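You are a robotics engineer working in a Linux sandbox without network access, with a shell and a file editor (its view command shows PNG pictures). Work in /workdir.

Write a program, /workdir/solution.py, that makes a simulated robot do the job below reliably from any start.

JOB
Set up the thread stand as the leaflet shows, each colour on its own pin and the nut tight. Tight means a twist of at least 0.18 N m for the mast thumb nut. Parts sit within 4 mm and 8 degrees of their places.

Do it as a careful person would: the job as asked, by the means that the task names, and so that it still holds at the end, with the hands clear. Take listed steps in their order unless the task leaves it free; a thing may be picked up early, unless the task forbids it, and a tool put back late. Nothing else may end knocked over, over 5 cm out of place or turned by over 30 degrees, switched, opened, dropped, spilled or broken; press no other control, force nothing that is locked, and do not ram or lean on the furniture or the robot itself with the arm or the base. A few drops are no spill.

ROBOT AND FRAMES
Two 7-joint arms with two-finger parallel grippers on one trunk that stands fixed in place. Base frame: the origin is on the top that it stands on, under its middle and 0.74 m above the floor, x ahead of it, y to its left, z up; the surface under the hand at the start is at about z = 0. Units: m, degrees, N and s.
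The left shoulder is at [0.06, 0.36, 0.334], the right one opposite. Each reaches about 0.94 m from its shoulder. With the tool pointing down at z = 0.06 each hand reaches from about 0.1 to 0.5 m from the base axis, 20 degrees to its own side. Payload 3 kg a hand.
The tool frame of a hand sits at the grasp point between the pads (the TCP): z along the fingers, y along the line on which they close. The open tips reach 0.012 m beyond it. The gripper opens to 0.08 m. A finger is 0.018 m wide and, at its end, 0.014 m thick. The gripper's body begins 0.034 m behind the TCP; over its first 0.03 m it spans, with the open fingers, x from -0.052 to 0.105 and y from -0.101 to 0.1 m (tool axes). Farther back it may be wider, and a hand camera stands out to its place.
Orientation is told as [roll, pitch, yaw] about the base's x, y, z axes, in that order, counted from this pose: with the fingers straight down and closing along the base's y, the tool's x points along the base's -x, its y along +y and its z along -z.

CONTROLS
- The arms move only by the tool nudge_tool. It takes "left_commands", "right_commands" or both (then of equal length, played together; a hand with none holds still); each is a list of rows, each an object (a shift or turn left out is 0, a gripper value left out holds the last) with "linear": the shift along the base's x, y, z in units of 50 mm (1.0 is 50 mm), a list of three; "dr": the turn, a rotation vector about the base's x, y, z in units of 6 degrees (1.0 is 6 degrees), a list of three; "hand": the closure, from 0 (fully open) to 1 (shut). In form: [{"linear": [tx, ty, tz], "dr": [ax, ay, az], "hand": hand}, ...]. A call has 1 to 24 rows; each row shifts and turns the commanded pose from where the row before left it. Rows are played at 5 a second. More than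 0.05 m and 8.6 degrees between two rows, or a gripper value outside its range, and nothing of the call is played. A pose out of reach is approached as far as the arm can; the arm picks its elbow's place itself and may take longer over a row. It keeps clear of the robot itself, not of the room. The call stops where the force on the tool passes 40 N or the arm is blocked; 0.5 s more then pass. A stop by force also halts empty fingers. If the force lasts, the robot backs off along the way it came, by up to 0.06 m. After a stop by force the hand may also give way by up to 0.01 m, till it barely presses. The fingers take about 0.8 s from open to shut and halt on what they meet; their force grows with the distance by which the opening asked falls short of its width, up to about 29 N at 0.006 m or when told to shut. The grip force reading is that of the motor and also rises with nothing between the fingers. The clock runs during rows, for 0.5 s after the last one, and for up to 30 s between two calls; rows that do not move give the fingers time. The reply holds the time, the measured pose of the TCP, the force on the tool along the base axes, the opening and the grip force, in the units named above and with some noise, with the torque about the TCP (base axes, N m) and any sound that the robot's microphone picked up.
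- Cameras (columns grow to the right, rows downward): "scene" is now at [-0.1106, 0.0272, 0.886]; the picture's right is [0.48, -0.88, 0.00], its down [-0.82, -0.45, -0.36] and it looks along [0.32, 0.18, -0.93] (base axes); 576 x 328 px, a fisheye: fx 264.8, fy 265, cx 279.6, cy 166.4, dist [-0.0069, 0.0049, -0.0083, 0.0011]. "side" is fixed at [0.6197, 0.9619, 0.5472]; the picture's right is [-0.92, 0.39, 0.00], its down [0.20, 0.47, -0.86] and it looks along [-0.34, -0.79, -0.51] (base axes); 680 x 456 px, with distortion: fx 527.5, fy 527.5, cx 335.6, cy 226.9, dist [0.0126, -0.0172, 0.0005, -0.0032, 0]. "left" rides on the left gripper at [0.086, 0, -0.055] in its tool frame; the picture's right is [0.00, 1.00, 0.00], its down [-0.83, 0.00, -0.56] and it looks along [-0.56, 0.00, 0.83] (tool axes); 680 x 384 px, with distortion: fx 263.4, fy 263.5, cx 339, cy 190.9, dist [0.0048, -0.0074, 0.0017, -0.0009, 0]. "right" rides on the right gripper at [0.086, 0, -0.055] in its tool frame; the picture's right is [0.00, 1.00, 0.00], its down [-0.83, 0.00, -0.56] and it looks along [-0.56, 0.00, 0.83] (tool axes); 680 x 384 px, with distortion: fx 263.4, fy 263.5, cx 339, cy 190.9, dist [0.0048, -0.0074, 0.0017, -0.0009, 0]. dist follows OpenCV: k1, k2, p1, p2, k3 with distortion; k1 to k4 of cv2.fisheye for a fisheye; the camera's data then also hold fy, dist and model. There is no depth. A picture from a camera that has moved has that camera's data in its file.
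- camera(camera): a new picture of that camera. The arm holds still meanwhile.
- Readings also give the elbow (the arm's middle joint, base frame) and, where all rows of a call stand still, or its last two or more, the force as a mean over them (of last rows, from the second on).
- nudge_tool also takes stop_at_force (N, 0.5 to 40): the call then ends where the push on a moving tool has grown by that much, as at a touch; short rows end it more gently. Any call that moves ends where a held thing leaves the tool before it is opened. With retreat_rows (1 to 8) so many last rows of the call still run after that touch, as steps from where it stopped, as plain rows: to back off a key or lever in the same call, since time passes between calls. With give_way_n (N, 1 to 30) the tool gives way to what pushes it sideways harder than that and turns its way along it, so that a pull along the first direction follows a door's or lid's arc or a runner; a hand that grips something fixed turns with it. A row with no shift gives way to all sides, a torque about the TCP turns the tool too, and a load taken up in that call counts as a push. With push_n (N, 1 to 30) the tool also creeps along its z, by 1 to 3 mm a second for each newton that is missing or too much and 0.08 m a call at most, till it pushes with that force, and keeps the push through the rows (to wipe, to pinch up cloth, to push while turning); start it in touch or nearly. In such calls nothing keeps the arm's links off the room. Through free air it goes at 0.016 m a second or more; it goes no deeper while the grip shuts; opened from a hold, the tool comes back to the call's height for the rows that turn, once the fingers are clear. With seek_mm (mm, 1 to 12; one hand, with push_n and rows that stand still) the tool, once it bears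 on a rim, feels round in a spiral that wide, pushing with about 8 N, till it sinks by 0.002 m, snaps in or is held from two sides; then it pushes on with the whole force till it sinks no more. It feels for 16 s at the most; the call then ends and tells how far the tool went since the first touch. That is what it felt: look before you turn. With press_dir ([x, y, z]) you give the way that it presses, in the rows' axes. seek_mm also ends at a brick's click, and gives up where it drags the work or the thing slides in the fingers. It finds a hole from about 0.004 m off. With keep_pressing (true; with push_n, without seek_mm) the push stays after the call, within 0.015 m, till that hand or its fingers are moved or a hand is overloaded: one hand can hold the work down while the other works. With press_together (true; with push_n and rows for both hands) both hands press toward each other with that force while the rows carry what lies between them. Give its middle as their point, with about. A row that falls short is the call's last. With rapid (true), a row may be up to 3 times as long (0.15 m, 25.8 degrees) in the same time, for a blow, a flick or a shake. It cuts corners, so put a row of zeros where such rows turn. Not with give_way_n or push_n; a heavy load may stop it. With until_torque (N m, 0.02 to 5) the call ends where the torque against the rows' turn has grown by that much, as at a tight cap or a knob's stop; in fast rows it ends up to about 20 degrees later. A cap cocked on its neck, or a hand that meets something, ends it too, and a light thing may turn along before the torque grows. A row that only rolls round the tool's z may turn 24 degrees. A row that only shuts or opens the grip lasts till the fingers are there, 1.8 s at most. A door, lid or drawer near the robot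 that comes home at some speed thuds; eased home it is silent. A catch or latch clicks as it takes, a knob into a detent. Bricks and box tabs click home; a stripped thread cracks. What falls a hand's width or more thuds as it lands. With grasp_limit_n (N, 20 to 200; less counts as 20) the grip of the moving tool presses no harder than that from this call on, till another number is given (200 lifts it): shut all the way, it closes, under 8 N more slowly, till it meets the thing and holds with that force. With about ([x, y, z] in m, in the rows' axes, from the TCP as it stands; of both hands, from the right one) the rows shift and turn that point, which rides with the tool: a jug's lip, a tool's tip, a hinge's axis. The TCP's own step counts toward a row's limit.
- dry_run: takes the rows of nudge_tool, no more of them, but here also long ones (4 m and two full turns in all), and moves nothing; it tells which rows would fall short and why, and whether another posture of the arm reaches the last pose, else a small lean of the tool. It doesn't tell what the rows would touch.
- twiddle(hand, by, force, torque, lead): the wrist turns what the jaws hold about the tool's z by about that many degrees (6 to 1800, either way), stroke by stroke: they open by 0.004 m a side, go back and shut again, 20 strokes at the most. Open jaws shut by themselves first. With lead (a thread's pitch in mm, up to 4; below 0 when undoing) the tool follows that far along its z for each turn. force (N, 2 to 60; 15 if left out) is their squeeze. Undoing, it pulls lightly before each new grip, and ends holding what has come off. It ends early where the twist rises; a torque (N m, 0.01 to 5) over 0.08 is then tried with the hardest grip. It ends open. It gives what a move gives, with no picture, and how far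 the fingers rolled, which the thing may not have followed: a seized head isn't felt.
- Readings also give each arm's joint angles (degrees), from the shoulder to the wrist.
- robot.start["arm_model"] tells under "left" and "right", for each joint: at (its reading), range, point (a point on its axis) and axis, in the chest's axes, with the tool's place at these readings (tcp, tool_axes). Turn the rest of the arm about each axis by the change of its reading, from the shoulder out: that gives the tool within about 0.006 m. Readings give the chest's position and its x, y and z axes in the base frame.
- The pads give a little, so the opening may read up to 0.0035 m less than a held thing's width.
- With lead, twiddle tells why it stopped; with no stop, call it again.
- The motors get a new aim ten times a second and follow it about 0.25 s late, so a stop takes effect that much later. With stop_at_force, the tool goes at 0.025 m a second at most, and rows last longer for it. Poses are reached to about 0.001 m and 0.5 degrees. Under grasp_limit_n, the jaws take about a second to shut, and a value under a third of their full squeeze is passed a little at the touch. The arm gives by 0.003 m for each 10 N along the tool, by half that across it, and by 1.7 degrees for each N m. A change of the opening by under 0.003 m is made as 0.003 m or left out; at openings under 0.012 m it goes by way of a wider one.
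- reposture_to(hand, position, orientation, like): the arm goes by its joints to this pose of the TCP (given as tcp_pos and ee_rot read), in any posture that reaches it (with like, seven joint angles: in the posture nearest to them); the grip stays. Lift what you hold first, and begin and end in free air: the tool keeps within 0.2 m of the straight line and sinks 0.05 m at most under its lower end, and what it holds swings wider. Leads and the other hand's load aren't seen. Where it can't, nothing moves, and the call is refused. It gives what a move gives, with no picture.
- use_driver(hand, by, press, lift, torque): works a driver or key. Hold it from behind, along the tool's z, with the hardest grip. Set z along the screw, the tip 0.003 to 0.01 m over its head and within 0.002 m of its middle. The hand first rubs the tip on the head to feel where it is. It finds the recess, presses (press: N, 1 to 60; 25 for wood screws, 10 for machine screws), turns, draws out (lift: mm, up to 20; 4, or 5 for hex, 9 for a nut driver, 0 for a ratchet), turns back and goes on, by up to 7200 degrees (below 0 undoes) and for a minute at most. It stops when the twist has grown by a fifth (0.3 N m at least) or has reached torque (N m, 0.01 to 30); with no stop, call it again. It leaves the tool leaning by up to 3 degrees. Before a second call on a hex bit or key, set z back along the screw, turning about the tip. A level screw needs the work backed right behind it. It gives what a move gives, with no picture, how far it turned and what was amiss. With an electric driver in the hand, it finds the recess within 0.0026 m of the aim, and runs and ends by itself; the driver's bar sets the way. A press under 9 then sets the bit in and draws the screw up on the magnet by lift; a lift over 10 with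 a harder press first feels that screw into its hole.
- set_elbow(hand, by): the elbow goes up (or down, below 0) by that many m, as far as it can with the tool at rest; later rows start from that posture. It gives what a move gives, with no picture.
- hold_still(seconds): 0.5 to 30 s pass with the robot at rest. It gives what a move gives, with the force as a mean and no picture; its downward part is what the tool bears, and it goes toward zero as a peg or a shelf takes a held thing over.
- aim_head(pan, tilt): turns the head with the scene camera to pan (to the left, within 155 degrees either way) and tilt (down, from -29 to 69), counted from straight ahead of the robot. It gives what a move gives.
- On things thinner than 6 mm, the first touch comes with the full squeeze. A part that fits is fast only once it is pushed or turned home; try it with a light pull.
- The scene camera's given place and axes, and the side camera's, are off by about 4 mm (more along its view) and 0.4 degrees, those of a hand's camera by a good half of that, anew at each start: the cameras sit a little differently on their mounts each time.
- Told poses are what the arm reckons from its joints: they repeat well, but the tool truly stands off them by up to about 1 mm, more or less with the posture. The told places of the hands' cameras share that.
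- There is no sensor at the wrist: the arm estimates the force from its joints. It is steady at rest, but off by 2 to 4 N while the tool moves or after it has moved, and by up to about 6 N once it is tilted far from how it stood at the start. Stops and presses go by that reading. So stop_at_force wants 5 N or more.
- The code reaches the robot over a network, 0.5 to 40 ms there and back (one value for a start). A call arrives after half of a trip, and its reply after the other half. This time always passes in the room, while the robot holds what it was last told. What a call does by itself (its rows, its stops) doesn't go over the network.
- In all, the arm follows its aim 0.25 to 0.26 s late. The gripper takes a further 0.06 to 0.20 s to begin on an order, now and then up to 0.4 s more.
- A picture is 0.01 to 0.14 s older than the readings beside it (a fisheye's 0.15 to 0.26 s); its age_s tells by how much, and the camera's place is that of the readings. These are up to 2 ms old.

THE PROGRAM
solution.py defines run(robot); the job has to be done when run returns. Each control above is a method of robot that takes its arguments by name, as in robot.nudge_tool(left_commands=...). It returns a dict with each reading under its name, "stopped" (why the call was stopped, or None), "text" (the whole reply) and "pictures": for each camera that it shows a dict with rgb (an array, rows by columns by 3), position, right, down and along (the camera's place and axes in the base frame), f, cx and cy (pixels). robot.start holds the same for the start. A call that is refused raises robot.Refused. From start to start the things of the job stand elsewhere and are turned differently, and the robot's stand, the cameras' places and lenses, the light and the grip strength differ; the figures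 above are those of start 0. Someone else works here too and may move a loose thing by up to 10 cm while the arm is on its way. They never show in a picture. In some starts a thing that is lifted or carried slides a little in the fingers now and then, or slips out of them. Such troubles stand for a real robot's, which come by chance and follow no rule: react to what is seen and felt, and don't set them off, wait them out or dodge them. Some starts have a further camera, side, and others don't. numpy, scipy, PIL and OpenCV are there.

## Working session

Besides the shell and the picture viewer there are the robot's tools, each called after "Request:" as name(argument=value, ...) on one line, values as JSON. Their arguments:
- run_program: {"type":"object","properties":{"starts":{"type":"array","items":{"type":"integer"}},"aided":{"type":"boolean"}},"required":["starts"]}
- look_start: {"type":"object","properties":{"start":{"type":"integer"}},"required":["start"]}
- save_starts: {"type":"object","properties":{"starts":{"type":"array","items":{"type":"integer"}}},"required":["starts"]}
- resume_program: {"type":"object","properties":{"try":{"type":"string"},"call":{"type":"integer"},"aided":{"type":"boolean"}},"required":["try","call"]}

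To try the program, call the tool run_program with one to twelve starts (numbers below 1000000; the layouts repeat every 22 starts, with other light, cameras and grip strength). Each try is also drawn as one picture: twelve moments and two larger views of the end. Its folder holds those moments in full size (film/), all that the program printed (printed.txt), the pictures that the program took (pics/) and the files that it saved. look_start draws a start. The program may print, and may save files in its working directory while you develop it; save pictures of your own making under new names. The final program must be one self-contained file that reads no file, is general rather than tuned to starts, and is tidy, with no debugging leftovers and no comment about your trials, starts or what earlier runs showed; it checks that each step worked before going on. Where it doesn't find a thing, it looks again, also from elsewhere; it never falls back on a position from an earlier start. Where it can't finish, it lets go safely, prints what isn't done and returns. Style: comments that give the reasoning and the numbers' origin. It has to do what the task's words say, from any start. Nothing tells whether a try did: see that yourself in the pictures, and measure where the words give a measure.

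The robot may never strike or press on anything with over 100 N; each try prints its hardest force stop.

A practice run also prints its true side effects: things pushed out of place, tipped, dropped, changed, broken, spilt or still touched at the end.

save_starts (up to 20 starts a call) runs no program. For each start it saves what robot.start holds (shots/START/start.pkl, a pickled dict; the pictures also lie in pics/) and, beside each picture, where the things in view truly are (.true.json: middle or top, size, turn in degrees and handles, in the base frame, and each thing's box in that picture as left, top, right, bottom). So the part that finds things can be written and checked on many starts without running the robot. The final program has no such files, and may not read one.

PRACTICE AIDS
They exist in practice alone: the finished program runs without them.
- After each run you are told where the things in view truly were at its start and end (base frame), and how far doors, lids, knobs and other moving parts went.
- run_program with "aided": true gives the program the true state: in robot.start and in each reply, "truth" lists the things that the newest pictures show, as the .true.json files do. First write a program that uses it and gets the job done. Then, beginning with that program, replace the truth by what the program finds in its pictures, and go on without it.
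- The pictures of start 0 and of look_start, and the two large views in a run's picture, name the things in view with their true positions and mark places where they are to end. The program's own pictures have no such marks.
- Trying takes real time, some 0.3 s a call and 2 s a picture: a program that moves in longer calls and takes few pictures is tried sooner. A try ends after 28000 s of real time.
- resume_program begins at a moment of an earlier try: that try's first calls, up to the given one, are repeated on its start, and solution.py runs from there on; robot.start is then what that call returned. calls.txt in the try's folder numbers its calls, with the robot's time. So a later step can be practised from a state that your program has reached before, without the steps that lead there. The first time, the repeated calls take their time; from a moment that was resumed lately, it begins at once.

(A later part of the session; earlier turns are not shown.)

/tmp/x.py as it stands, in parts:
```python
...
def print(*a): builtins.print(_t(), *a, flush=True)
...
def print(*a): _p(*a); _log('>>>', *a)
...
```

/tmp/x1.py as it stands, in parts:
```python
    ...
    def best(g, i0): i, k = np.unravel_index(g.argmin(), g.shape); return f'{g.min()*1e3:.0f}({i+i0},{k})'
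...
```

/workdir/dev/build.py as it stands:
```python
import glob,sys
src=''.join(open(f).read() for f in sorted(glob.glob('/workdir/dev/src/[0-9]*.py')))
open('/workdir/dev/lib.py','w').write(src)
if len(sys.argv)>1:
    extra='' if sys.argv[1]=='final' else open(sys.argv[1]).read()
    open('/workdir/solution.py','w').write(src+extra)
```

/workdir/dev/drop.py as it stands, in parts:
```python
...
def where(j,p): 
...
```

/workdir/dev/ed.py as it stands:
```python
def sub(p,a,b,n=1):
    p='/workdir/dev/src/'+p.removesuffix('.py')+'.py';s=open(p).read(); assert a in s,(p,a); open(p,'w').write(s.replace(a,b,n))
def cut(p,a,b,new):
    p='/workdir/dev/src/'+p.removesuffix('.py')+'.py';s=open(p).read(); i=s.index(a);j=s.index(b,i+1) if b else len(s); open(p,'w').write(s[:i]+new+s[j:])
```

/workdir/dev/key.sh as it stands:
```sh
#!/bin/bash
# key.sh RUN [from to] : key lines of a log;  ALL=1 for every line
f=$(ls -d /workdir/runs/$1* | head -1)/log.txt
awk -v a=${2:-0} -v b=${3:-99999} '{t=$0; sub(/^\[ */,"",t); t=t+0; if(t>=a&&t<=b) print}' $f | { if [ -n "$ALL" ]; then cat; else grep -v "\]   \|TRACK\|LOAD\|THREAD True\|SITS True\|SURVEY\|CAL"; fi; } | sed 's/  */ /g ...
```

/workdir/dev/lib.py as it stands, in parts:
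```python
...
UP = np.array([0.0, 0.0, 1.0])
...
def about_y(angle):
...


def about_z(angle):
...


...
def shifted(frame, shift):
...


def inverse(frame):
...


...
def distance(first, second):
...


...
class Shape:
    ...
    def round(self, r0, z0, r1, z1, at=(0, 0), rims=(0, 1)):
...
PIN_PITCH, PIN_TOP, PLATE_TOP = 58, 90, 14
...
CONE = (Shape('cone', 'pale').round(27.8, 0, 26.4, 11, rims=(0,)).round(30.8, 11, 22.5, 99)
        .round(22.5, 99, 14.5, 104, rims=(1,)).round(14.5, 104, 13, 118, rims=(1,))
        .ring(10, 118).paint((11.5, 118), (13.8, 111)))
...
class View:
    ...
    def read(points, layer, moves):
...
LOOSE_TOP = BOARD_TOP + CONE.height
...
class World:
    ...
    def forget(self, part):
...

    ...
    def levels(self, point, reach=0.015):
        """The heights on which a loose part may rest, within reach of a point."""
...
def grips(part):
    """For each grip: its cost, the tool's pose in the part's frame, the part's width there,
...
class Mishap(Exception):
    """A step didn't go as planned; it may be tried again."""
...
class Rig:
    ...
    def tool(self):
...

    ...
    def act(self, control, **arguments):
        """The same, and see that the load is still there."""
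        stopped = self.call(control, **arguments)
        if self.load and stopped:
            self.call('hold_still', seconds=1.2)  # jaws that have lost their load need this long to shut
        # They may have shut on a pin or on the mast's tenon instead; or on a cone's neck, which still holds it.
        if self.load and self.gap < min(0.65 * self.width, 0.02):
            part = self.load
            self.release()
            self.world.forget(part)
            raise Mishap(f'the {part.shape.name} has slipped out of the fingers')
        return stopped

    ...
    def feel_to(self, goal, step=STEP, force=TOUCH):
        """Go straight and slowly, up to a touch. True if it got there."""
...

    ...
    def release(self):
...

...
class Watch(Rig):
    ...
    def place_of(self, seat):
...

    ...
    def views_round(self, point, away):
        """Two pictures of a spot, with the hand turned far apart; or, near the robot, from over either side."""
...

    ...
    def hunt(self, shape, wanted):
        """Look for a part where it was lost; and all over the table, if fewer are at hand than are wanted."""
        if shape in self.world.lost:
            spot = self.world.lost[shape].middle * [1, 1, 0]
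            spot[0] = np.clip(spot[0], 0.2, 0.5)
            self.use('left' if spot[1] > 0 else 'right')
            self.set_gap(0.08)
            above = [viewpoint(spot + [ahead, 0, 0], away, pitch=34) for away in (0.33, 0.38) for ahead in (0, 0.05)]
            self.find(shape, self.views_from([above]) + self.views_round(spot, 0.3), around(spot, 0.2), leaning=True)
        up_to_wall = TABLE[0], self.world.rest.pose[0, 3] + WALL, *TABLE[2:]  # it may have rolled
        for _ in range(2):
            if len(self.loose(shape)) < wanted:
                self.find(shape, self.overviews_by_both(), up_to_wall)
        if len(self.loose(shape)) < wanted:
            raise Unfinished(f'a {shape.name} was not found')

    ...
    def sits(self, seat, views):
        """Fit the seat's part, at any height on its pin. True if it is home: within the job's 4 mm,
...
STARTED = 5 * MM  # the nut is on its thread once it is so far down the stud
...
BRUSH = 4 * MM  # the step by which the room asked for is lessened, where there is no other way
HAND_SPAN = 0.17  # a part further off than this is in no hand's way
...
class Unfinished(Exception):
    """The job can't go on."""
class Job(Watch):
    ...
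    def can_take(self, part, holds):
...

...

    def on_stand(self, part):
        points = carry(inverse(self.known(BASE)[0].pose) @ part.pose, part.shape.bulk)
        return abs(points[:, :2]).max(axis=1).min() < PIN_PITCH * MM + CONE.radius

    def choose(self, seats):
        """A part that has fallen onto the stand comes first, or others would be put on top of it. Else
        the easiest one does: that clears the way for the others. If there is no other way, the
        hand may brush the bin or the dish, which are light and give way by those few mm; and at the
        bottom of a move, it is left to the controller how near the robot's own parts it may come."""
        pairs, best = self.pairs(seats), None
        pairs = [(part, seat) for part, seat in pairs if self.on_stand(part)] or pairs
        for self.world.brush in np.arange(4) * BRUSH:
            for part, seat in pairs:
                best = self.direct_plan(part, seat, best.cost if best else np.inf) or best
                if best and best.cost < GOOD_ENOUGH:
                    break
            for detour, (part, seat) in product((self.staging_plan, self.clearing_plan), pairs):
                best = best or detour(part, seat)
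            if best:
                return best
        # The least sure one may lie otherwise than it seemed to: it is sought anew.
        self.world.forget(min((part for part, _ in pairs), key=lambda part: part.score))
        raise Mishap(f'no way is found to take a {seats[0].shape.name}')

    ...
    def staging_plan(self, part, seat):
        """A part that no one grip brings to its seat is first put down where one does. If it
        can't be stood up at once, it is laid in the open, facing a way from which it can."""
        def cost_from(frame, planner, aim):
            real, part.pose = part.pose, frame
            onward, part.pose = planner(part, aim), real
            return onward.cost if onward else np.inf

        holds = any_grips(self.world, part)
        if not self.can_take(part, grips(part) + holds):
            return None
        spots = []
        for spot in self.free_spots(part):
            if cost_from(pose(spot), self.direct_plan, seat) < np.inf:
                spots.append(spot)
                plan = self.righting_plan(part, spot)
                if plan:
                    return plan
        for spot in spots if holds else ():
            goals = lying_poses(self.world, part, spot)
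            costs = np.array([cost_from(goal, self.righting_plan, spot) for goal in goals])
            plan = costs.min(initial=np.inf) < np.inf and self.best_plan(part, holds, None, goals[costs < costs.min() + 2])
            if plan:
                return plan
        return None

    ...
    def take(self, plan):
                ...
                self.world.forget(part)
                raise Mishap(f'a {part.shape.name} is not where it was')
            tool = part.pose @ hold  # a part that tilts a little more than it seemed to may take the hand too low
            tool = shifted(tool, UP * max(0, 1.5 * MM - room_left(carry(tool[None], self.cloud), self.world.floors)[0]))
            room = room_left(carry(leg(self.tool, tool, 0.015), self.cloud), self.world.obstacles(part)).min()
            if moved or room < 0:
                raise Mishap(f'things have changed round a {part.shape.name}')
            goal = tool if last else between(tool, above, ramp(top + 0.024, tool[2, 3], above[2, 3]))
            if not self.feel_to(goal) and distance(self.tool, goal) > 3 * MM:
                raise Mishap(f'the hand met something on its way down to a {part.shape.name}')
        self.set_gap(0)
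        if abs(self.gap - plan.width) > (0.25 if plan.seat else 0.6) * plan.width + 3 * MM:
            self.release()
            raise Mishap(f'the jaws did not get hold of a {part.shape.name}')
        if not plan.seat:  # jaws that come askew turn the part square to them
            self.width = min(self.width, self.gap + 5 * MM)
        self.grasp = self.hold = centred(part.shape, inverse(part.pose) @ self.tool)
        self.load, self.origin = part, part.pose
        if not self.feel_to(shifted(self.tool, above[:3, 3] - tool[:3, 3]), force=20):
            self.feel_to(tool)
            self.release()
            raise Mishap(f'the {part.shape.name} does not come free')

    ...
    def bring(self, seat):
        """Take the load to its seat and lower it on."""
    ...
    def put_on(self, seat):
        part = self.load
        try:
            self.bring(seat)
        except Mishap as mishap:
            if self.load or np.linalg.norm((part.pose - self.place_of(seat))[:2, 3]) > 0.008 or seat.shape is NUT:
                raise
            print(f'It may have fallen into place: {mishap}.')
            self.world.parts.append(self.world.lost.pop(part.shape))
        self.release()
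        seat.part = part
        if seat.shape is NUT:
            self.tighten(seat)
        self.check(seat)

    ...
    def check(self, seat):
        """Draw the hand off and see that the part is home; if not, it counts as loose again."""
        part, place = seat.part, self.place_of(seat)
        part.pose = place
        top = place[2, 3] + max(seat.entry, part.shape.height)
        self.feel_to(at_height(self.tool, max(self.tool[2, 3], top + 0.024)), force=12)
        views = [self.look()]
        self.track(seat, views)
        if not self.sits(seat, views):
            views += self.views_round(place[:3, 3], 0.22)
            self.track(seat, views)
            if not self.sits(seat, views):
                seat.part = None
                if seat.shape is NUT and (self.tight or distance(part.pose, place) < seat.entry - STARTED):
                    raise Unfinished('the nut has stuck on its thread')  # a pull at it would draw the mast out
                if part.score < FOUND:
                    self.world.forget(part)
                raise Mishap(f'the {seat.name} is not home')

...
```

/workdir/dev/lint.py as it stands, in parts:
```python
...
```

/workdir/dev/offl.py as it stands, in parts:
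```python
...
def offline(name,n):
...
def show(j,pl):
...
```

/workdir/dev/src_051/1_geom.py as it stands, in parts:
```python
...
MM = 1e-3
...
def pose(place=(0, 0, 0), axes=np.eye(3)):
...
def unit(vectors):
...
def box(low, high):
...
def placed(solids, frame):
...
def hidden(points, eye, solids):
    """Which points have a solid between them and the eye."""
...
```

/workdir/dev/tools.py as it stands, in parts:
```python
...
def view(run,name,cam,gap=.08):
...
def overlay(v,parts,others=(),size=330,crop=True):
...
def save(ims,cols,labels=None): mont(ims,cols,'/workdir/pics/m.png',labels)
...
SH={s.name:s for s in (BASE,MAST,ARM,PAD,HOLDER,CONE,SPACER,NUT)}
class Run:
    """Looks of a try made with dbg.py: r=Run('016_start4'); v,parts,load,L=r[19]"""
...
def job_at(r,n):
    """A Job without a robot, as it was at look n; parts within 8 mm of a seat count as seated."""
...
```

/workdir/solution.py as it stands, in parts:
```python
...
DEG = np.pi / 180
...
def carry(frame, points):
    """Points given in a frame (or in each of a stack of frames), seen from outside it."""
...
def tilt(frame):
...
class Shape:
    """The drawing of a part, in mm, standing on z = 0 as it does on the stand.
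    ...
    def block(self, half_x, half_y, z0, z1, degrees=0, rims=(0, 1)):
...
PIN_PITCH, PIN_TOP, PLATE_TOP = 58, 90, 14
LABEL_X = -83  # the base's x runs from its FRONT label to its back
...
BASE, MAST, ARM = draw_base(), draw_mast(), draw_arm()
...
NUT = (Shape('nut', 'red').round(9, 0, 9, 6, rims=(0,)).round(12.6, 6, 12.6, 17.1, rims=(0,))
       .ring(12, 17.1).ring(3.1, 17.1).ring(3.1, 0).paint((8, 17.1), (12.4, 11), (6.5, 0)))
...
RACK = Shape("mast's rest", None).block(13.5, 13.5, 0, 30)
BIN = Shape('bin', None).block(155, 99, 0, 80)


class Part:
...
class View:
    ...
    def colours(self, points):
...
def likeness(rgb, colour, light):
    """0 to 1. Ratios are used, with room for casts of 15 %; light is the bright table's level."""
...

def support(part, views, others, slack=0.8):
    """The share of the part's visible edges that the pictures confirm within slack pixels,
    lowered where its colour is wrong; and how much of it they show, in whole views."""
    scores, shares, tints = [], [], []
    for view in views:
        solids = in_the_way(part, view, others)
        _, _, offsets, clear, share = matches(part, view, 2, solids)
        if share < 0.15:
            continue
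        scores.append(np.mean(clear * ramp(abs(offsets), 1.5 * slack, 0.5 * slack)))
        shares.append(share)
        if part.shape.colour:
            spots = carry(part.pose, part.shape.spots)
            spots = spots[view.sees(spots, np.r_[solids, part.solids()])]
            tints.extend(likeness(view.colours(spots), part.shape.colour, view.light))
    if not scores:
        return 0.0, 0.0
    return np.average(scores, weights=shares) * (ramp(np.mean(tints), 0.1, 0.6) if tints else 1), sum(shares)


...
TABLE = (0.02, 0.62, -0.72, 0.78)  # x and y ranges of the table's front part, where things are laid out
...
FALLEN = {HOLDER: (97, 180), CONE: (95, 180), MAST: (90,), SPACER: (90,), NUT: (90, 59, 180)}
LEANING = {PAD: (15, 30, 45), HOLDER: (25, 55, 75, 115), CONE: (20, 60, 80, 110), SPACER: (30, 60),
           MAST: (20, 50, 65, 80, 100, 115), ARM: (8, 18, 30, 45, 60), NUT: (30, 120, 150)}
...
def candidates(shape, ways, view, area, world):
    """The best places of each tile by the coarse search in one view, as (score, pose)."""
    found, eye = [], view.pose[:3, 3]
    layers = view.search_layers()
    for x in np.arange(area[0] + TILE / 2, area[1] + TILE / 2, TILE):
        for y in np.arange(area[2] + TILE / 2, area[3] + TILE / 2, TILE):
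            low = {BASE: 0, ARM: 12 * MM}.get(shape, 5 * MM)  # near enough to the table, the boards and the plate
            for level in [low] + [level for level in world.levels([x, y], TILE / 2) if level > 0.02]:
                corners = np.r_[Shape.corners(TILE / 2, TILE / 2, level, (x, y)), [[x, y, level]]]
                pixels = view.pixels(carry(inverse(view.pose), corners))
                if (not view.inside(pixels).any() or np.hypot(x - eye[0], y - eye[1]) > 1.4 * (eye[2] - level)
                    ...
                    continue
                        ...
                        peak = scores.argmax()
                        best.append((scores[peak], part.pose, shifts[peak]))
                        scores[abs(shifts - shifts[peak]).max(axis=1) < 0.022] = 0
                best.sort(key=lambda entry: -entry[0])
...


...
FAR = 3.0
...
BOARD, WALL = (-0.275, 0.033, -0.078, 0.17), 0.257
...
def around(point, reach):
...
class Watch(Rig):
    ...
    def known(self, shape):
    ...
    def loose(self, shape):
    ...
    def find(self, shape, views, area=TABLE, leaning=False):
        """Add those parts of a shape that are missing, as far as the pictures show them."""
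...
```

View /workdir/pics/m.png

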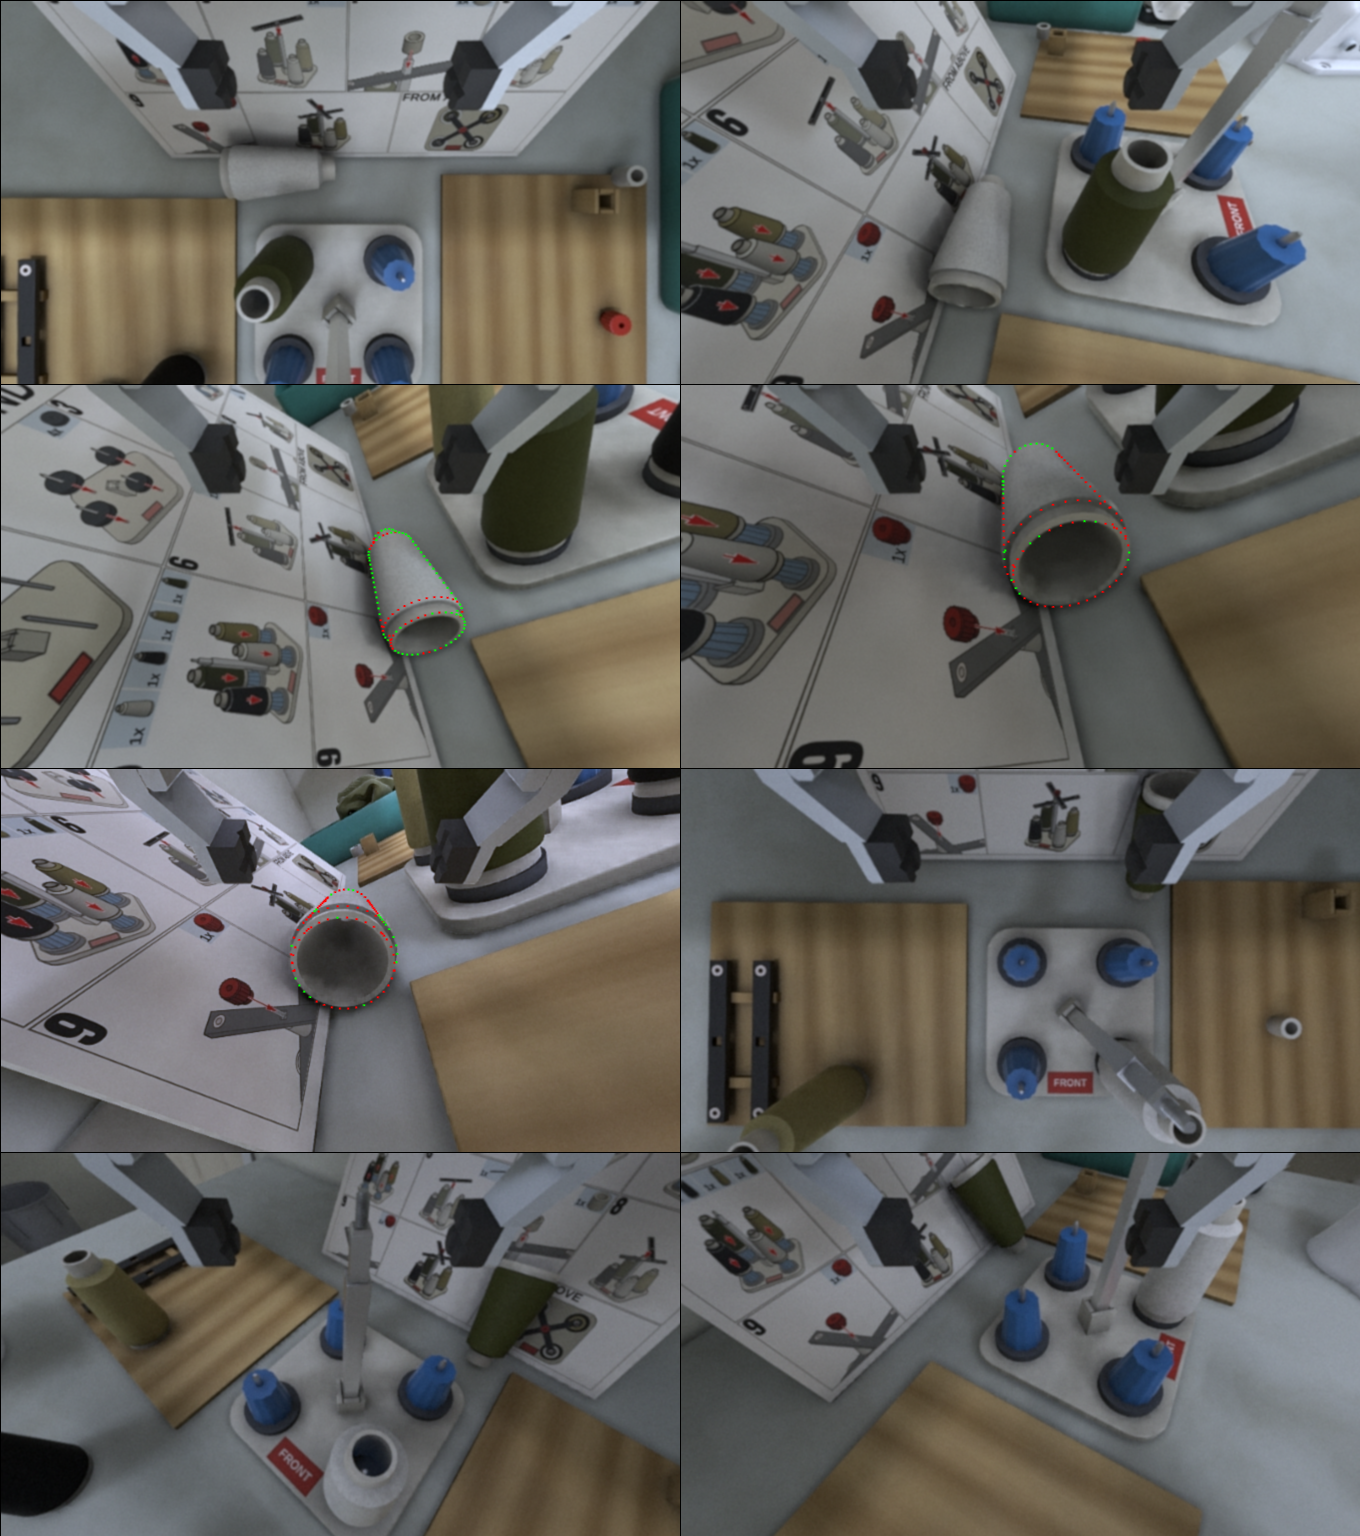

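```bash
cd /workdir/dev; export OMP_NUM_THREADS=1 PYTHONPATH=$PYTHONPATH:.; cp -r src src_053; python3 - <<'EOF'
from ed import *
# the label's red is no evidence for a nut
sub('2_shapes',"BIN = Shape('bin', None).block(155, 99, 0, 80)\n","BIN = Shape('bin', None).block(155, 99, 0, 80)\nLABEL = box(np.array([LABEL_X - 15, -29, 0]) * MM, np.array([LABEL_X + 15, 29, PLATE_TOP]) * MM)  # with 2 mm to spare\n")
sub('3_vision',"def support(part, views, others, slack=0.8):",'''def colour_weights(part, points, view, others):
    """The base's label is as red as the nut, and its letters offer edges: red in line with it counts less."""
    eye, labels = view.pose[:3, 3], [placed(LABEL, other.pose) for other in others if other.shape is BASE]
    if part.shape is not NUT or not labels:
        return np.ones(len(points))
    return np.where(hidden(eye + FAR * unit(points - eye), eye, np.array(labels)), 0.4, 1)


def support(part, views, others, slack=0.8):''')
sub('3_vision',"tints.extend(likeness(view.colours(spots), part.shape.colour, view.light))",
 "tints.extend(likeness(view.colours(spots), part.shape.colour, view.light) * colour_weights(part, spots, view, others))")
sub('4_search',"""                        best.append((scores[peak], part.pose, shifts[peak]))
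""","""                        weight = colour_weights(part, part.middle + shifts[peak, None], view, world.parts)[0]
                        best.append((scores[peak] * np.sqrt(weight), part.pose, shifts[peak]))
""")
sub('4_search',"CONE: (20, 60, 80, 110)","CONE: (25, 60, 80, 110, 150)")
EOF
python3 build.py; cp solution_051.py ../solution.py; grep -n "def unit" -A3 src/1_geom.py; grep -n "^FAR" src/*; cat nuthunt.py | head -30; grep -l "nut has slipped" ../runs/*/printed.txt
```

```text
85:def unit(vectors):
86-    return vectors / (np.linalg.norm(vectors, axis=-1, keepdims=True) + 1e-12)
87-
88-
src/6_room.py:3:FAR = 3.0
from tools import *
def d(p): return 'mid %s tilt %.0f dir %.0f sc %.2f'%(p.middle*1e3,tilt(p.pose)/DEG,np.degrees(np.arctan2(p.pose[1,2],p.pose[0,2])),p.score)
ims=[];labs=[]
for s in map(int,sys.argv[1:]):
    r=Run(f'049_start{s}')
    has=lambda n:n in r.L and any(x[0]=='nut' for x in r.L[n]['parts'])
    for n in r.L:
        if n>30 and not has(n) and not has(n+1) and not has(n+2) and has(n+3) and has(n+4):
            j=job_at(r,n); was=job_at(r,n+3).known(NUT)[0]
            t=time.time(); j.find(NUT,[r[k][0] for k in (n,n+1,n+2)],around(was.middle,.2),leaning=True)
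            print(s,n,'was',d(was),'%.0fs'%(time.time()-t))
            for p in j.known(NUT):
                print('     now',d(p))
                vs=[]
                for k in (n+3,n+4):
                    vs.append(r[k][0]); settle(p,vs,j.in_view(p),j.world); print('      ',k,d(p))
                ims.append(overlay(vs[-1],[p],size=220));labs.append(f'{s}:{k}')
save(ims,7,labs)
../runs/030_start91/printed.txt
../runs/038_start157/printed.txt
../runs/038_start158/printed.txt
../runs/038_start159/printed.txt
../runs/043_start226/printed.txt
../runs/043_start228/printed.txt
../runs/044_start240/printed.txt
../runs/048_start232/printed.txt
../runs/051_start250/printed.txt
```

```bash
cd /workdir/dev; export OMP_NUM_THREADS=1 PYTHONPATH=$PYTHONPATH:.; python3 - <<'EOF'
from ed import *
sub('2_shapes',"LABEL = box(np.array([LABEL_X - 15, -29, 0]) * MM, np.array([LABEL_X + 15, 29, PLATE_TOP]) * MM)  # with 2 mm to spare\n","LABEL = placed(box([-0.015, -0.029, -MM], [0.015, 0.029, 0]), pose([LABEL_X * MM, 0, PLATE_TOP * MM]))  # 2 mm to spare\n")
EOF
python3 build.py; cp solution_051.py ../solution.py
cat > /tmp/h.py <<'EOF'
from tools import *
def d(p): return 'mid %s tilt %.0f sc %.2f'%(p.middle*1e3,tilt(p.pose)/DEG,p.score)
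for a in sys.argv[1:]:
    name,sh,lo,hi=a.split(':');lo,hi=int(lo),int(hi);r=Run(name);sh=SH[sh]
    j=job_at(r,lo);b=j.known(BASE)[0];j.world.lost[sh]=Part(sh,b.pose)
    vs=[r[k][0] for k in range(lo,hi+1)]
    t=time.time()
    if hi-lo<3: j.find(sh,vs,around(carry(vs[0].pose,np.array([[0,0,.33]]))[0],.2),leaning=True)
    else: j.find(sh,vs,(TABLE[0],j.world.rest.pose[0,3]+WALL,*TABLE[2:]))
    print(a,'base',b.pose[:2,3]*1e3,[d(p) for p in j.loose(sh)],'%.0fs'%(time.time()-t),flush=True)
EOF
(python3 /tmp/h.py 053_start22:nut:150:152 053_start22:nut:156:173 053_start22:nut:182:199 053_start31:nut:119:121 053_start25:cone:128:130 > /tmp/h1.txt 2>&1 &) ; python3 /tmp/h.py 053_start23:nut:175:177 053_start23:nut:178:195 053_start23:nut:196:198 053_start23:nut:199:201 053_start23:nut:226:243 053_start22:nut:429:446; sleep 20; cat /tmp/h1.txt; for s in 038_start157 038_start158 038_start159 048_start232; do ./key.sh $s | grep -A2 "nut has slipped"; done
```

```text
053_start23:nut:175:177 base [356.   50.2] [] 8s
053_start23:nut:178:195 base [356.   50.2] [] 26s
053_start23:nut:196:198 base [356.   50.2] [] 7s
053_start23:nut:199:201 base [356.   50.2] [] 7s
053_start23:nut:226:243 base [356.   50.2] [] 25s
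053_start22:nut:429:446 base [346.5 154.1] [] 45s
053_start22:nut:150:152 base [346.5 154.1] [] 16s
053_start22:nut:156:173 base [346.5 154.1] [] 48s
053_start22:nut:182:199 base [346.5 154.1] ['mid [349.1 159.8 230.1] tilt 0 sc 0.64'] 47s
053_start31:nut:119:121 base [368.6 149.7] [] 9s
[1238.8 181 c610 p120] >>> Once more: the nut has slipped out of the fingers.
[1256.8 184 c623 p123] PLAN right nut [ 369.9 -277.2 8.1] tilt 0.0 yaw -0.0 s0.84 -> nut cost 2.8
[1284.6 185 c633 p125] TOOK nut [ 370. -277.1 143.9] tilt 0.0 yaw -0.1 s0.79 gap 24.2 lean 0
[1292.8 192 c654 p129] >>> Once more: the nut has slipped out of the fingers.
[1316.3 194 c671 p132] PLAN right nut [379.4 -36.8 8. ] tilt 0.0 yaw 0.1 s0.72 -> nut cost 2.2
[1343.3 195 c681 p134] TOOK nut [379.3 -37.8 143.5] tilt 0.0 yaw 0.1 s0.72 gap 24.6 lean 0
[1316.8 191 c695 p139] >>> Once more: the nut has slipped out of the fingers.
[1341.0 194 c711 p142] PLAN left nut [ 332.6 -270.6 8. ] tilt 0.0 yaw 0.1 s0.93 -> nut cost 4.7
[1375.9 194 c724 p144] TOOK nut [ 332.8 -269.5 144.4] tilt 0.0 yaw 0.1 s0.69 gap 24.5 lean 0
[1431.2 6 c44 p9] >>> HARNESS the nut has slipped out of the fingers
[1443.5 9 c53 p12] >>> HARNESS nut nut [306.4 -54.3 0.5] tilt 0.0 yaw -0.0 s0.90
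[1479.2 9 c69 p14] TOOK nut [307.3 -54.3 142.1] tilt 0.0 yaw -0.1 s0.82 gap 25.3 lean 32
```

```bash
cd /workdir/dev; export OMP_NUM_THREADS=1 PYTHONPATH=$PYTHONPATH:.; cat > /tmp/a23.py <<'EOF'
from offl import *
r=Run('053_start23');ims=[]
for n in (175,176,177,179,182,185,188,191):
    v,parts,load,l=r[n];ims.append(overlay(v,[],crop=False))
save(ims,2)
EOF
python3 /tmp/a23.py; cat /tmp/h1.txt; ls ../runs/053_start23 ../runs/053_start23/film
```

```text
053_start22:nut:150:152 base [346.5 154.1] [] 16s
053_start22:nut:156:173 base [346.5 154.1] [] 48s
053_start22:nut:182:199 base [346.5 154.1] ['mid [349.1 159.8 230.1] tilt 0 sc 0.64'] 47s
053_start31:nut:119:121 base [368.6 149.7] [] 9s
../runs/053_start23:
calls.txt
film
film.png
log.txt
looks.pkl
pics
postures.pkl
printed.txt
solution.py

../runs/053_start23/film:
00_0s.png
01_45s.png
02_97s.png
03_217s.png
04_351s.png
05_587s.png
06_848s.png
07_1047s.png
08_1289s.png
09_1670s.png
10_2083s.png
11_2534s.png
```

View /workdir/pics/m.png

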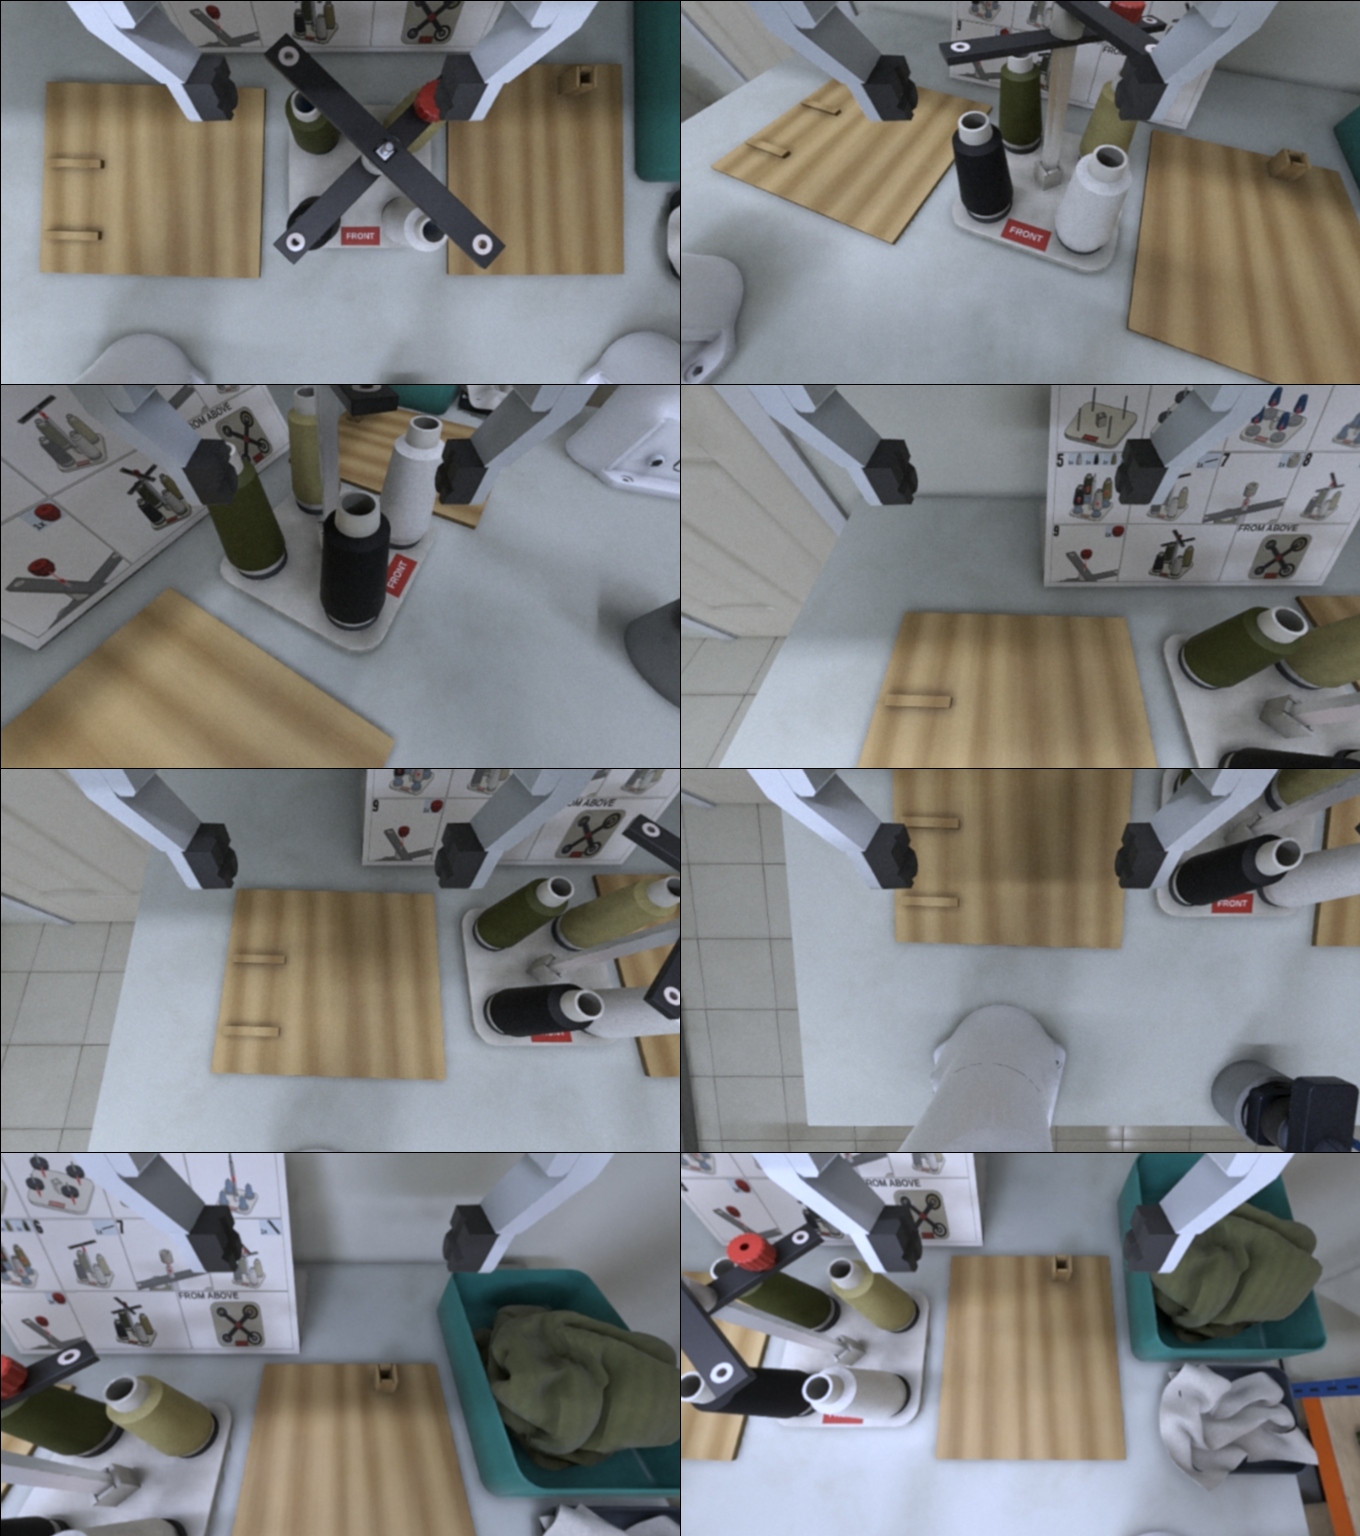

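```bash
cd /workdir/dev; export OMP_NUM_THREADS=1 PYTHONPATH=$PYTHONPATH:.; python3 - <<'EOF'
from ed import *
sub('9a_watch',"""around(spot, 0.2), leaning=True)
""","""around(spot, 0.2), leaning=True)
            top = self.world.levels(spot, 0.05).max()
            if shape in self.world.lost and top > LOOSE_TOP:  # those pictures miss what lies up on the guide arms
                self.find(shape, self.views_round(spot + UP * top, 0.22), around(spot, 0.13), leaning=True)
""")
sub('9b_job','''    def on_stand(self, part):
        points = carry(inverse(self.known(BASE)[0].pose) @ part.pose, part.shape.bulk)
        return abs(points[:, :2]).max(axis=1).min() < PIN_PITCH * MM + CONE.radius

    def choose(self, seats):
        """A part that has fallen onto the stand comes first, or others would be put on top of it. Else
        the easiest one does: that clears the way for the others. If there is no other way, the
''','''    def astray_at_stand(self, part):
        """Whether a loose part lies on the stand, or has fallen over beside it."""
        points = carry(inverse(self.known(BASE)[0].pose) @ part.pose, part.shape.bulk)
        reach = HAND_SPAN if tilt(part.pose) > 40 * DEG else CONE.radius
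        return abs(points[:, :2]).max(axis=1).min() < PIN_PITCH * MM + reach

    def choose(self, seats):
        """A part that has fallen at the stand comes first, before the others hem it in. Else the
        easiest one does: that clears the way for the others. If there is no other way, the
''')
sub('9b_job','''        pairs, best = self.pairs(seats), None
        pairs = [(part, seat) for part, seat in pairs if self.on_stand(part)] or pairs
        for self.world.brush in np.arange(4) * BRUSH:
''','''        every, best = self.pairs(seats), None
        urgent = [(part, seat) for part, seat in every if self.astray_at_stand(part)]
        for pairs, self.world.brush in product((urgent, [pair for pair in every if pair not in urgent]), np.arange(4) * BRUSH):
''')
sub('9b_job',"self.world.forget(min((part for part, _ in pairs), key","self.world.forget(min((part for part, _ in every), key")
sub('9b_job','astray_at_stand(self','fallen_at_stand(self')
sub('9b_job','self.astray_at_stand(part)','self.fallen_at_stand(part)')
EOF
cat /tmp/h1.txt; cat ed.py; cat letgo.py
```

```text
053_start22:nut:150:152 base [346.5 154.1] [] 16s
053_start22:nut:156:173 base [346.5 154.1] [] 48s
053_start22:nut:182:199 base [346.5 154.1] ['mid [349.1 159.8 230.1] tilt 0 sc 0.64'] 47s
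053_start31:nut:119:121 base [368.6 149.7] [] 9s
def sub(p,a,b,n=1):
    p='/workdir/dev/src/'+p.removesuffix('.py')+'.py';s=open(p).read(); assert a in s,(p,a); open(p,'w').write(s.replace(a,b,n))
def cut(p,a,b,new):
    p='/workdir/dev/src/'+p.removesuffix('.py')+'.py';s=open(p).read(); i=s.index(a);j=s.index(b,i+1) if b else len(s); open(p,'w').write(s[:i]+new+s[j:])

# ---- practice harness: let go of some parts on the way, to exercise the recovery
_G = np.random.default_rng(); _DROPPED = set(); _CD = [None]
_ODDS = {PAD: .2, HOLDER: .25, MAST: .4, CONE: .2, ARM: .35, SPACER: .5, NUT: .6}
_take2 = Job.take
def take2(s, plan):
    _CD[0] = None; _take2(s, plan)
    if plan.seat and plan.seat.name not in _DROPPED:
        _DROPPED.add(plan.seat.name)
        if _G.random() < _ODDS[plan.part.shape]: _CD[0] = int(_G.integers(1, 8))
Job.take = take2
_thread2 = Job.thread
def thread2(s, *a):
    if _CD[0] is not None: _CD[0] = 0
    return _thread2(s, *a)
Job.thread = thread2
_act2 = Rig.act
def act2(s, control, **k):
    if s.load and _CD[0] is not None:
        _CD[0] -= 1
        if _CD[0] < 0:
            _CD[0] = None; b = s.known(BASE)[0]
            print('LETGO', s.load.shape.name, 'rel base', ((s.load.middle - b.pose[:3, 3]) * 1e3).round())
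            d = (_G.normal(0, .1, 3) * [1, 1, 0]); h = float(np.clip(1 - (s.width + .003) / .08, 0, 1))
            s.call('nudge_tool', **{s.hand + '_commands': [{'hand': h, 'linear': d.tolist()}, {'linear': d.tolist()}, {'linear': (-d).tolist()}, {'linear': (-d).tolist()}, {}, {}, {}]})
            s.call('nudge_tool', **{s.hand + '_commands': [{'hand': 1}, {}]})
    return _act2(s, control, **k)
Rig.act = act2
_wrap(Watch, 'find', lambda s, r, shape, *a: s.world.rest and _log('FIND', [_d(p) for p in s.loose(shape)]))
print = lambda *a: (_log('>>>', *a), _p(*a) if any(w in str(a[0]) for w in ('LETGO', 'Stopping', 'set up', 'Traceback')) else None)
```

```bash
cd /workdir/dev; export OMP_NUM_THREADS=1 PYTHONPATH=$PYTHONPATH:.; python3 - <<'EOF'
from ed import *
sub('9b_job',"""> 3 * MM:
                raise Mishap(f'the hand met""","""> 3 * MM:
                self.feel_to(above, force=20)
                raise Mishap(f'the hand met""")
sub('9b_job',"""            self.release()
            raise Mishap(f'the jaws did not""","""            self.release()
            self.feel_to(above, force=20)
            raise Mishap(f'the jaws did not""")
sub('9b_job',"""        if not self.feel_to(shifted(self.tool, above[:3, 3] - tool[:3, 3]), force=20):""",
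"""        if not self.on_thread(part) and not self.feel_to(shifted(self.tool, above[:3, 3] - tool[:3, 3]), force=20):""")
sub('9b_job',"""    def choose(self, seats):""",'''    def on_thread(self, part):
        """A nut that is on its thread is only turned: a pull at it would draw the mast out."""
        seat = self.seats[-1]
        return part.shape is NUT and distance(part.pose, self.place_of(seat)) < seat.entry - STARTED

    def choose(self, seats):''')
sub('9b_job',"        if not self.can_take(part, grips(part) + holds):","        if self.on_thread(part) or not self.can_take(part, grips(part) + holds):")
sub('9b_job',"""        try:
            self.bring(seat)
        except Mishap as mishap:
            if self.load or np.linalg.norm((part.pose - self.place_of(seat))[:2, 3]) > 0.008 or seat.shape is NUT:
""","""        try:
            if not self.on_thread(part):
                self.bring(seat)
        except Mishap as mishap:  # a slip over the seat may be noticed only after a step aside
            if self.load or np.linalg.norm((part.pose - self.place_of(seat))[:2, 3]) > 0.05 or seat.shape is NUT:
""")
sub('9b_job',"""                if seat.shape is NUT and (self.tight or distance(part.pose, place) < seat.entry - STARTED):
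                    raise Unfinished('the nut has stuck on its thread')  # a pull at it would draw the mast out
""","""                if self.tight:
                    raise Unfinished('the nut has stuck on its thread')
""")
EOF
python3 build.py; cp solution_051.py ../solution.py; python3 lint.py lib.py; cat /tmp/h1.txt | tail -1
grep -h "SITS" ../runs/0[345]*/log.txt | sed -E 's/.*SITS (True|False) \[([0-9, ]+)\] ([a-z ]+) \[.* s([0-9.]+) .*/\1|\3|\4/' | python3 -c "
import sys,collections,numpy as np
d=collections.defaultdict(list)
for l in sys.stdin:
    a=l.strip().split('|')
    if len(a)==3: d[a[1],a[0]].append(float(a[2]))
for k in sorted(d): print(k,len(d[k]),np.percentile(d[k],[0,2,10,50,100]).round(2))"
```

```text
unused: []
attrs never set: set() | methods never called: []
053_start25:cone:128:130 base [354.5 -50.6] ['mid [116.2 117.1  59.4] tilt 0 sc 0.00', 'mid [262.6 217.2  68.2] tilt 0 sc 0.00', 'mid [ 531.3 -130.2   58.6] tilt 147 sc 0.61'] 77s
('cone', 'False') 3 [0.17 0.17 0.18 0.22 0.87]
('cone', 'True') 265 [0.67 0.76 0.8  0.88 0.99]
('guide arm', 'False') 5 [0.15 0.16 0.19 0.6  0.93]
('guide arm', 'True') 129 [0.45 0.47 0.52 0.91 1.  ]
('holder', 'False') 12 [0.   0.   0.   0.   0.06]
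('holder', 'True') 281 [0.59 0.67 0.7  0.8  0.94]
('mast', 'False') 19 [0.22 0.22 0.25 0.77 0.93]
('mast', 'True') 67 [0.69 0.7  0.75 0.82 0.93]
('nut', 'False') 1 [0.51 0.51 0.51 0.51 0.51]
('nut', 'True') 59 [0.71 0.72 0.77 0.84 0.95]
('pad', 'False') 48 [0.   0.   0.1  0.89 0.98]
('pad', 'True') 292 [0.79 0.87 0.92 0.97 1.  ]
('spacer', 'False') 2 [0.23 0.23 0.25 0.32 0.41]
('spacer', 'True') 65 [0.78 0.79 0.86 0.93 1.  ]
```

```bash
cd /workdir/dev; export OMP_NUM_THREADS=1 PYTHONPATH=$PYTHONPATH:.; cat > /tmp/abs.py <<'EOF'
from offl import *
for d in sorted(glob.glob('/workdir/runs/042_*'))+sorted(glob.glob('/workdir/runs/039_*')):
    r=Run(d.split('/')[-1]);log=open(d+'/log.txt').read();out=[]
    for prev,k,name in (('guide arm',0,'spacer'),('spacer',0,'upper guide arm'),('holder',-1,'mast'),('mast',0,'lower guide arm')):
        m=re.findall(r'SITS True \[([0-9, ]+)\] '+prev,log)
        if not m: continue
        n=int(m[k].split(',')[0]);j=job_at(r,n+1);j.load=None;seat=next(s for s in j.seats if s.name==name)
        seat.part=Part(seat.shape,j.place_of(seat))
        ok=j.sits(seat,[r[n][0]]);out.append((name,ok,round(seat.part.score,2)))
    print(d[-8:],out,flush=True)
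EOF
python3 /tmp/abs.py; cat > /tmp/c25.py <<'EOF'
from offl import *
r,j=offline('053_start25',131)
c=Part(CONE,None);ax=about_z(180*DEG)@about_y(147*DEG);c.pose=pose(np.array([531.3,-130.2,58.6])*MM-ax[:,2]*CONE.height/2,ax);c.score=.6
j.world.parts.append(c)
t=time.time();pl=j.choose([s for s in j.steps[3] if s.part is None]);print(show(j,pl),time.time()-t)
EOF
python3 /tmp/c25.py
```

```text
right cone [116.  117.    0.4] tilt 0.2 yaw -0.5 5.9 black cone brush 0.0 
     [  0.  -0. 160.] [0. 0. 1.] [116.2 117.1  92.4] [ 34.  23.  45. 139. -34.  29. -52.] [153.  66. 231.  18.] 
     [  0.  -0. 170.] [0. 0. 1.] [116.2 117.1  92.4] [ 34.  23.  45. 139. -34.  29. -62.] [153.  66. 231.  21.] 
     [  0.  -0. 180.] [0. 0. 1.] [116.2 117.1  92.4] [ 34.  23.  45. 139. -34.  29. -72.] [153.  66. 231.  21.] 149.66352367401123Traceback (most recent call last):
  File "/tmp/abs.py", line 7, in <module>
    n=int(m[k].split(',')[0]);j=job_at(r,n+1);j.load=None;seat=next(s for s in j.seats if s.name==name)
                                ~~~~~~^^^^^^^
  File "/workdir/dev/tools.py", line 53, in job_at
    j=Job.__new__(Job);j.world=world_of(r,n);j.steps=leaflet();j.seats=[a for b in j.steps for a in b];j.cameras=r.cams
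                               ~~~~~~~~^^^^^
  File "/workdir/dev/tools.py", line 46, in world_of
    w.furnish([Part(MAST,p) for a,p,_ in r.L[first]['parts'] if a=='mast'][0]);w.parts=r[n][1];return w
                                                                                       ~^^^
  File "/workdir/dev/tools.py", line 39, in __getitem__
    v=View(dict(l['pic'],rgb=cv2.imread(s.files[n-1])[...,::-1].copy()),cam,l['tool'],l['gap']);v.n=n
                                        ~~~~~~~^^^^^
IndexError: list index out of range
```

```bash
cd /workdir/dev; export OMP_NUM_THREADS=1 PYTHONPATH=$PYTHONPATH:.; for d in ../runs/*/; do [ -f $d/log.txt ] && [ $(ls $d/pics 2>/dev/null| wc -l) -gt 150 ] && echo -n "$(basename $d) "; done; echo; sed -i "s#sorted(glob.glob('/workdir/runs/042_\*'))+sorted(glob.glob('/workdir/runs/039_\*'))#['/workdir/runs/053_start%d'%k for k in (22,23,25,26,27,29,31)]#" /tmp/abs.py; python3 /tmp/abs.py; df -h /workdir | tail -1
```

```text
049_start22 052_start244 053_start22 053_start23 053_start24 053_start25 053_start26 053_start27 053_start28 053_start29 053_start30 053_start31 
_start22 [('spacer', False, np.float64(0.33)), ('upper guide arm', False, np.float64(0.0)), ('mast', False, np.float64(0.37)), ('lower guide arm', False, np.float64(0.33))]
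_start23 [('spacer', False, np.float64(0.36)), ('upper guide arm', True, np.float64(0.3)), ('mast', False, 0.0), ('lower guide arm', False, np.float64(0.3))]
_start25 [('mast', False, 0.0), ('lower guide arm', False, np.float64(0.29))]
_start26 [('mast', False, np.float64(0.39))]
_start27 [('mast', False, 0.0), ('lower guide arm', False, np.float64(0.17))]
_start29 [('spacer', True, np.float64(0.32)), ('mast', False, np.float64(0.12)), ('lower guide arm', False, np.float64(0.28))]
_start31 [('spacer', False, np.float64(0.32)), ('upper guide arm', False, np.float64(0.3)), ('mast', False, np.float64(0.49)), ('lower guide arm', False, np.float64(0.27))]
/dev/vda        252G  3.9G   78G   5% /
```

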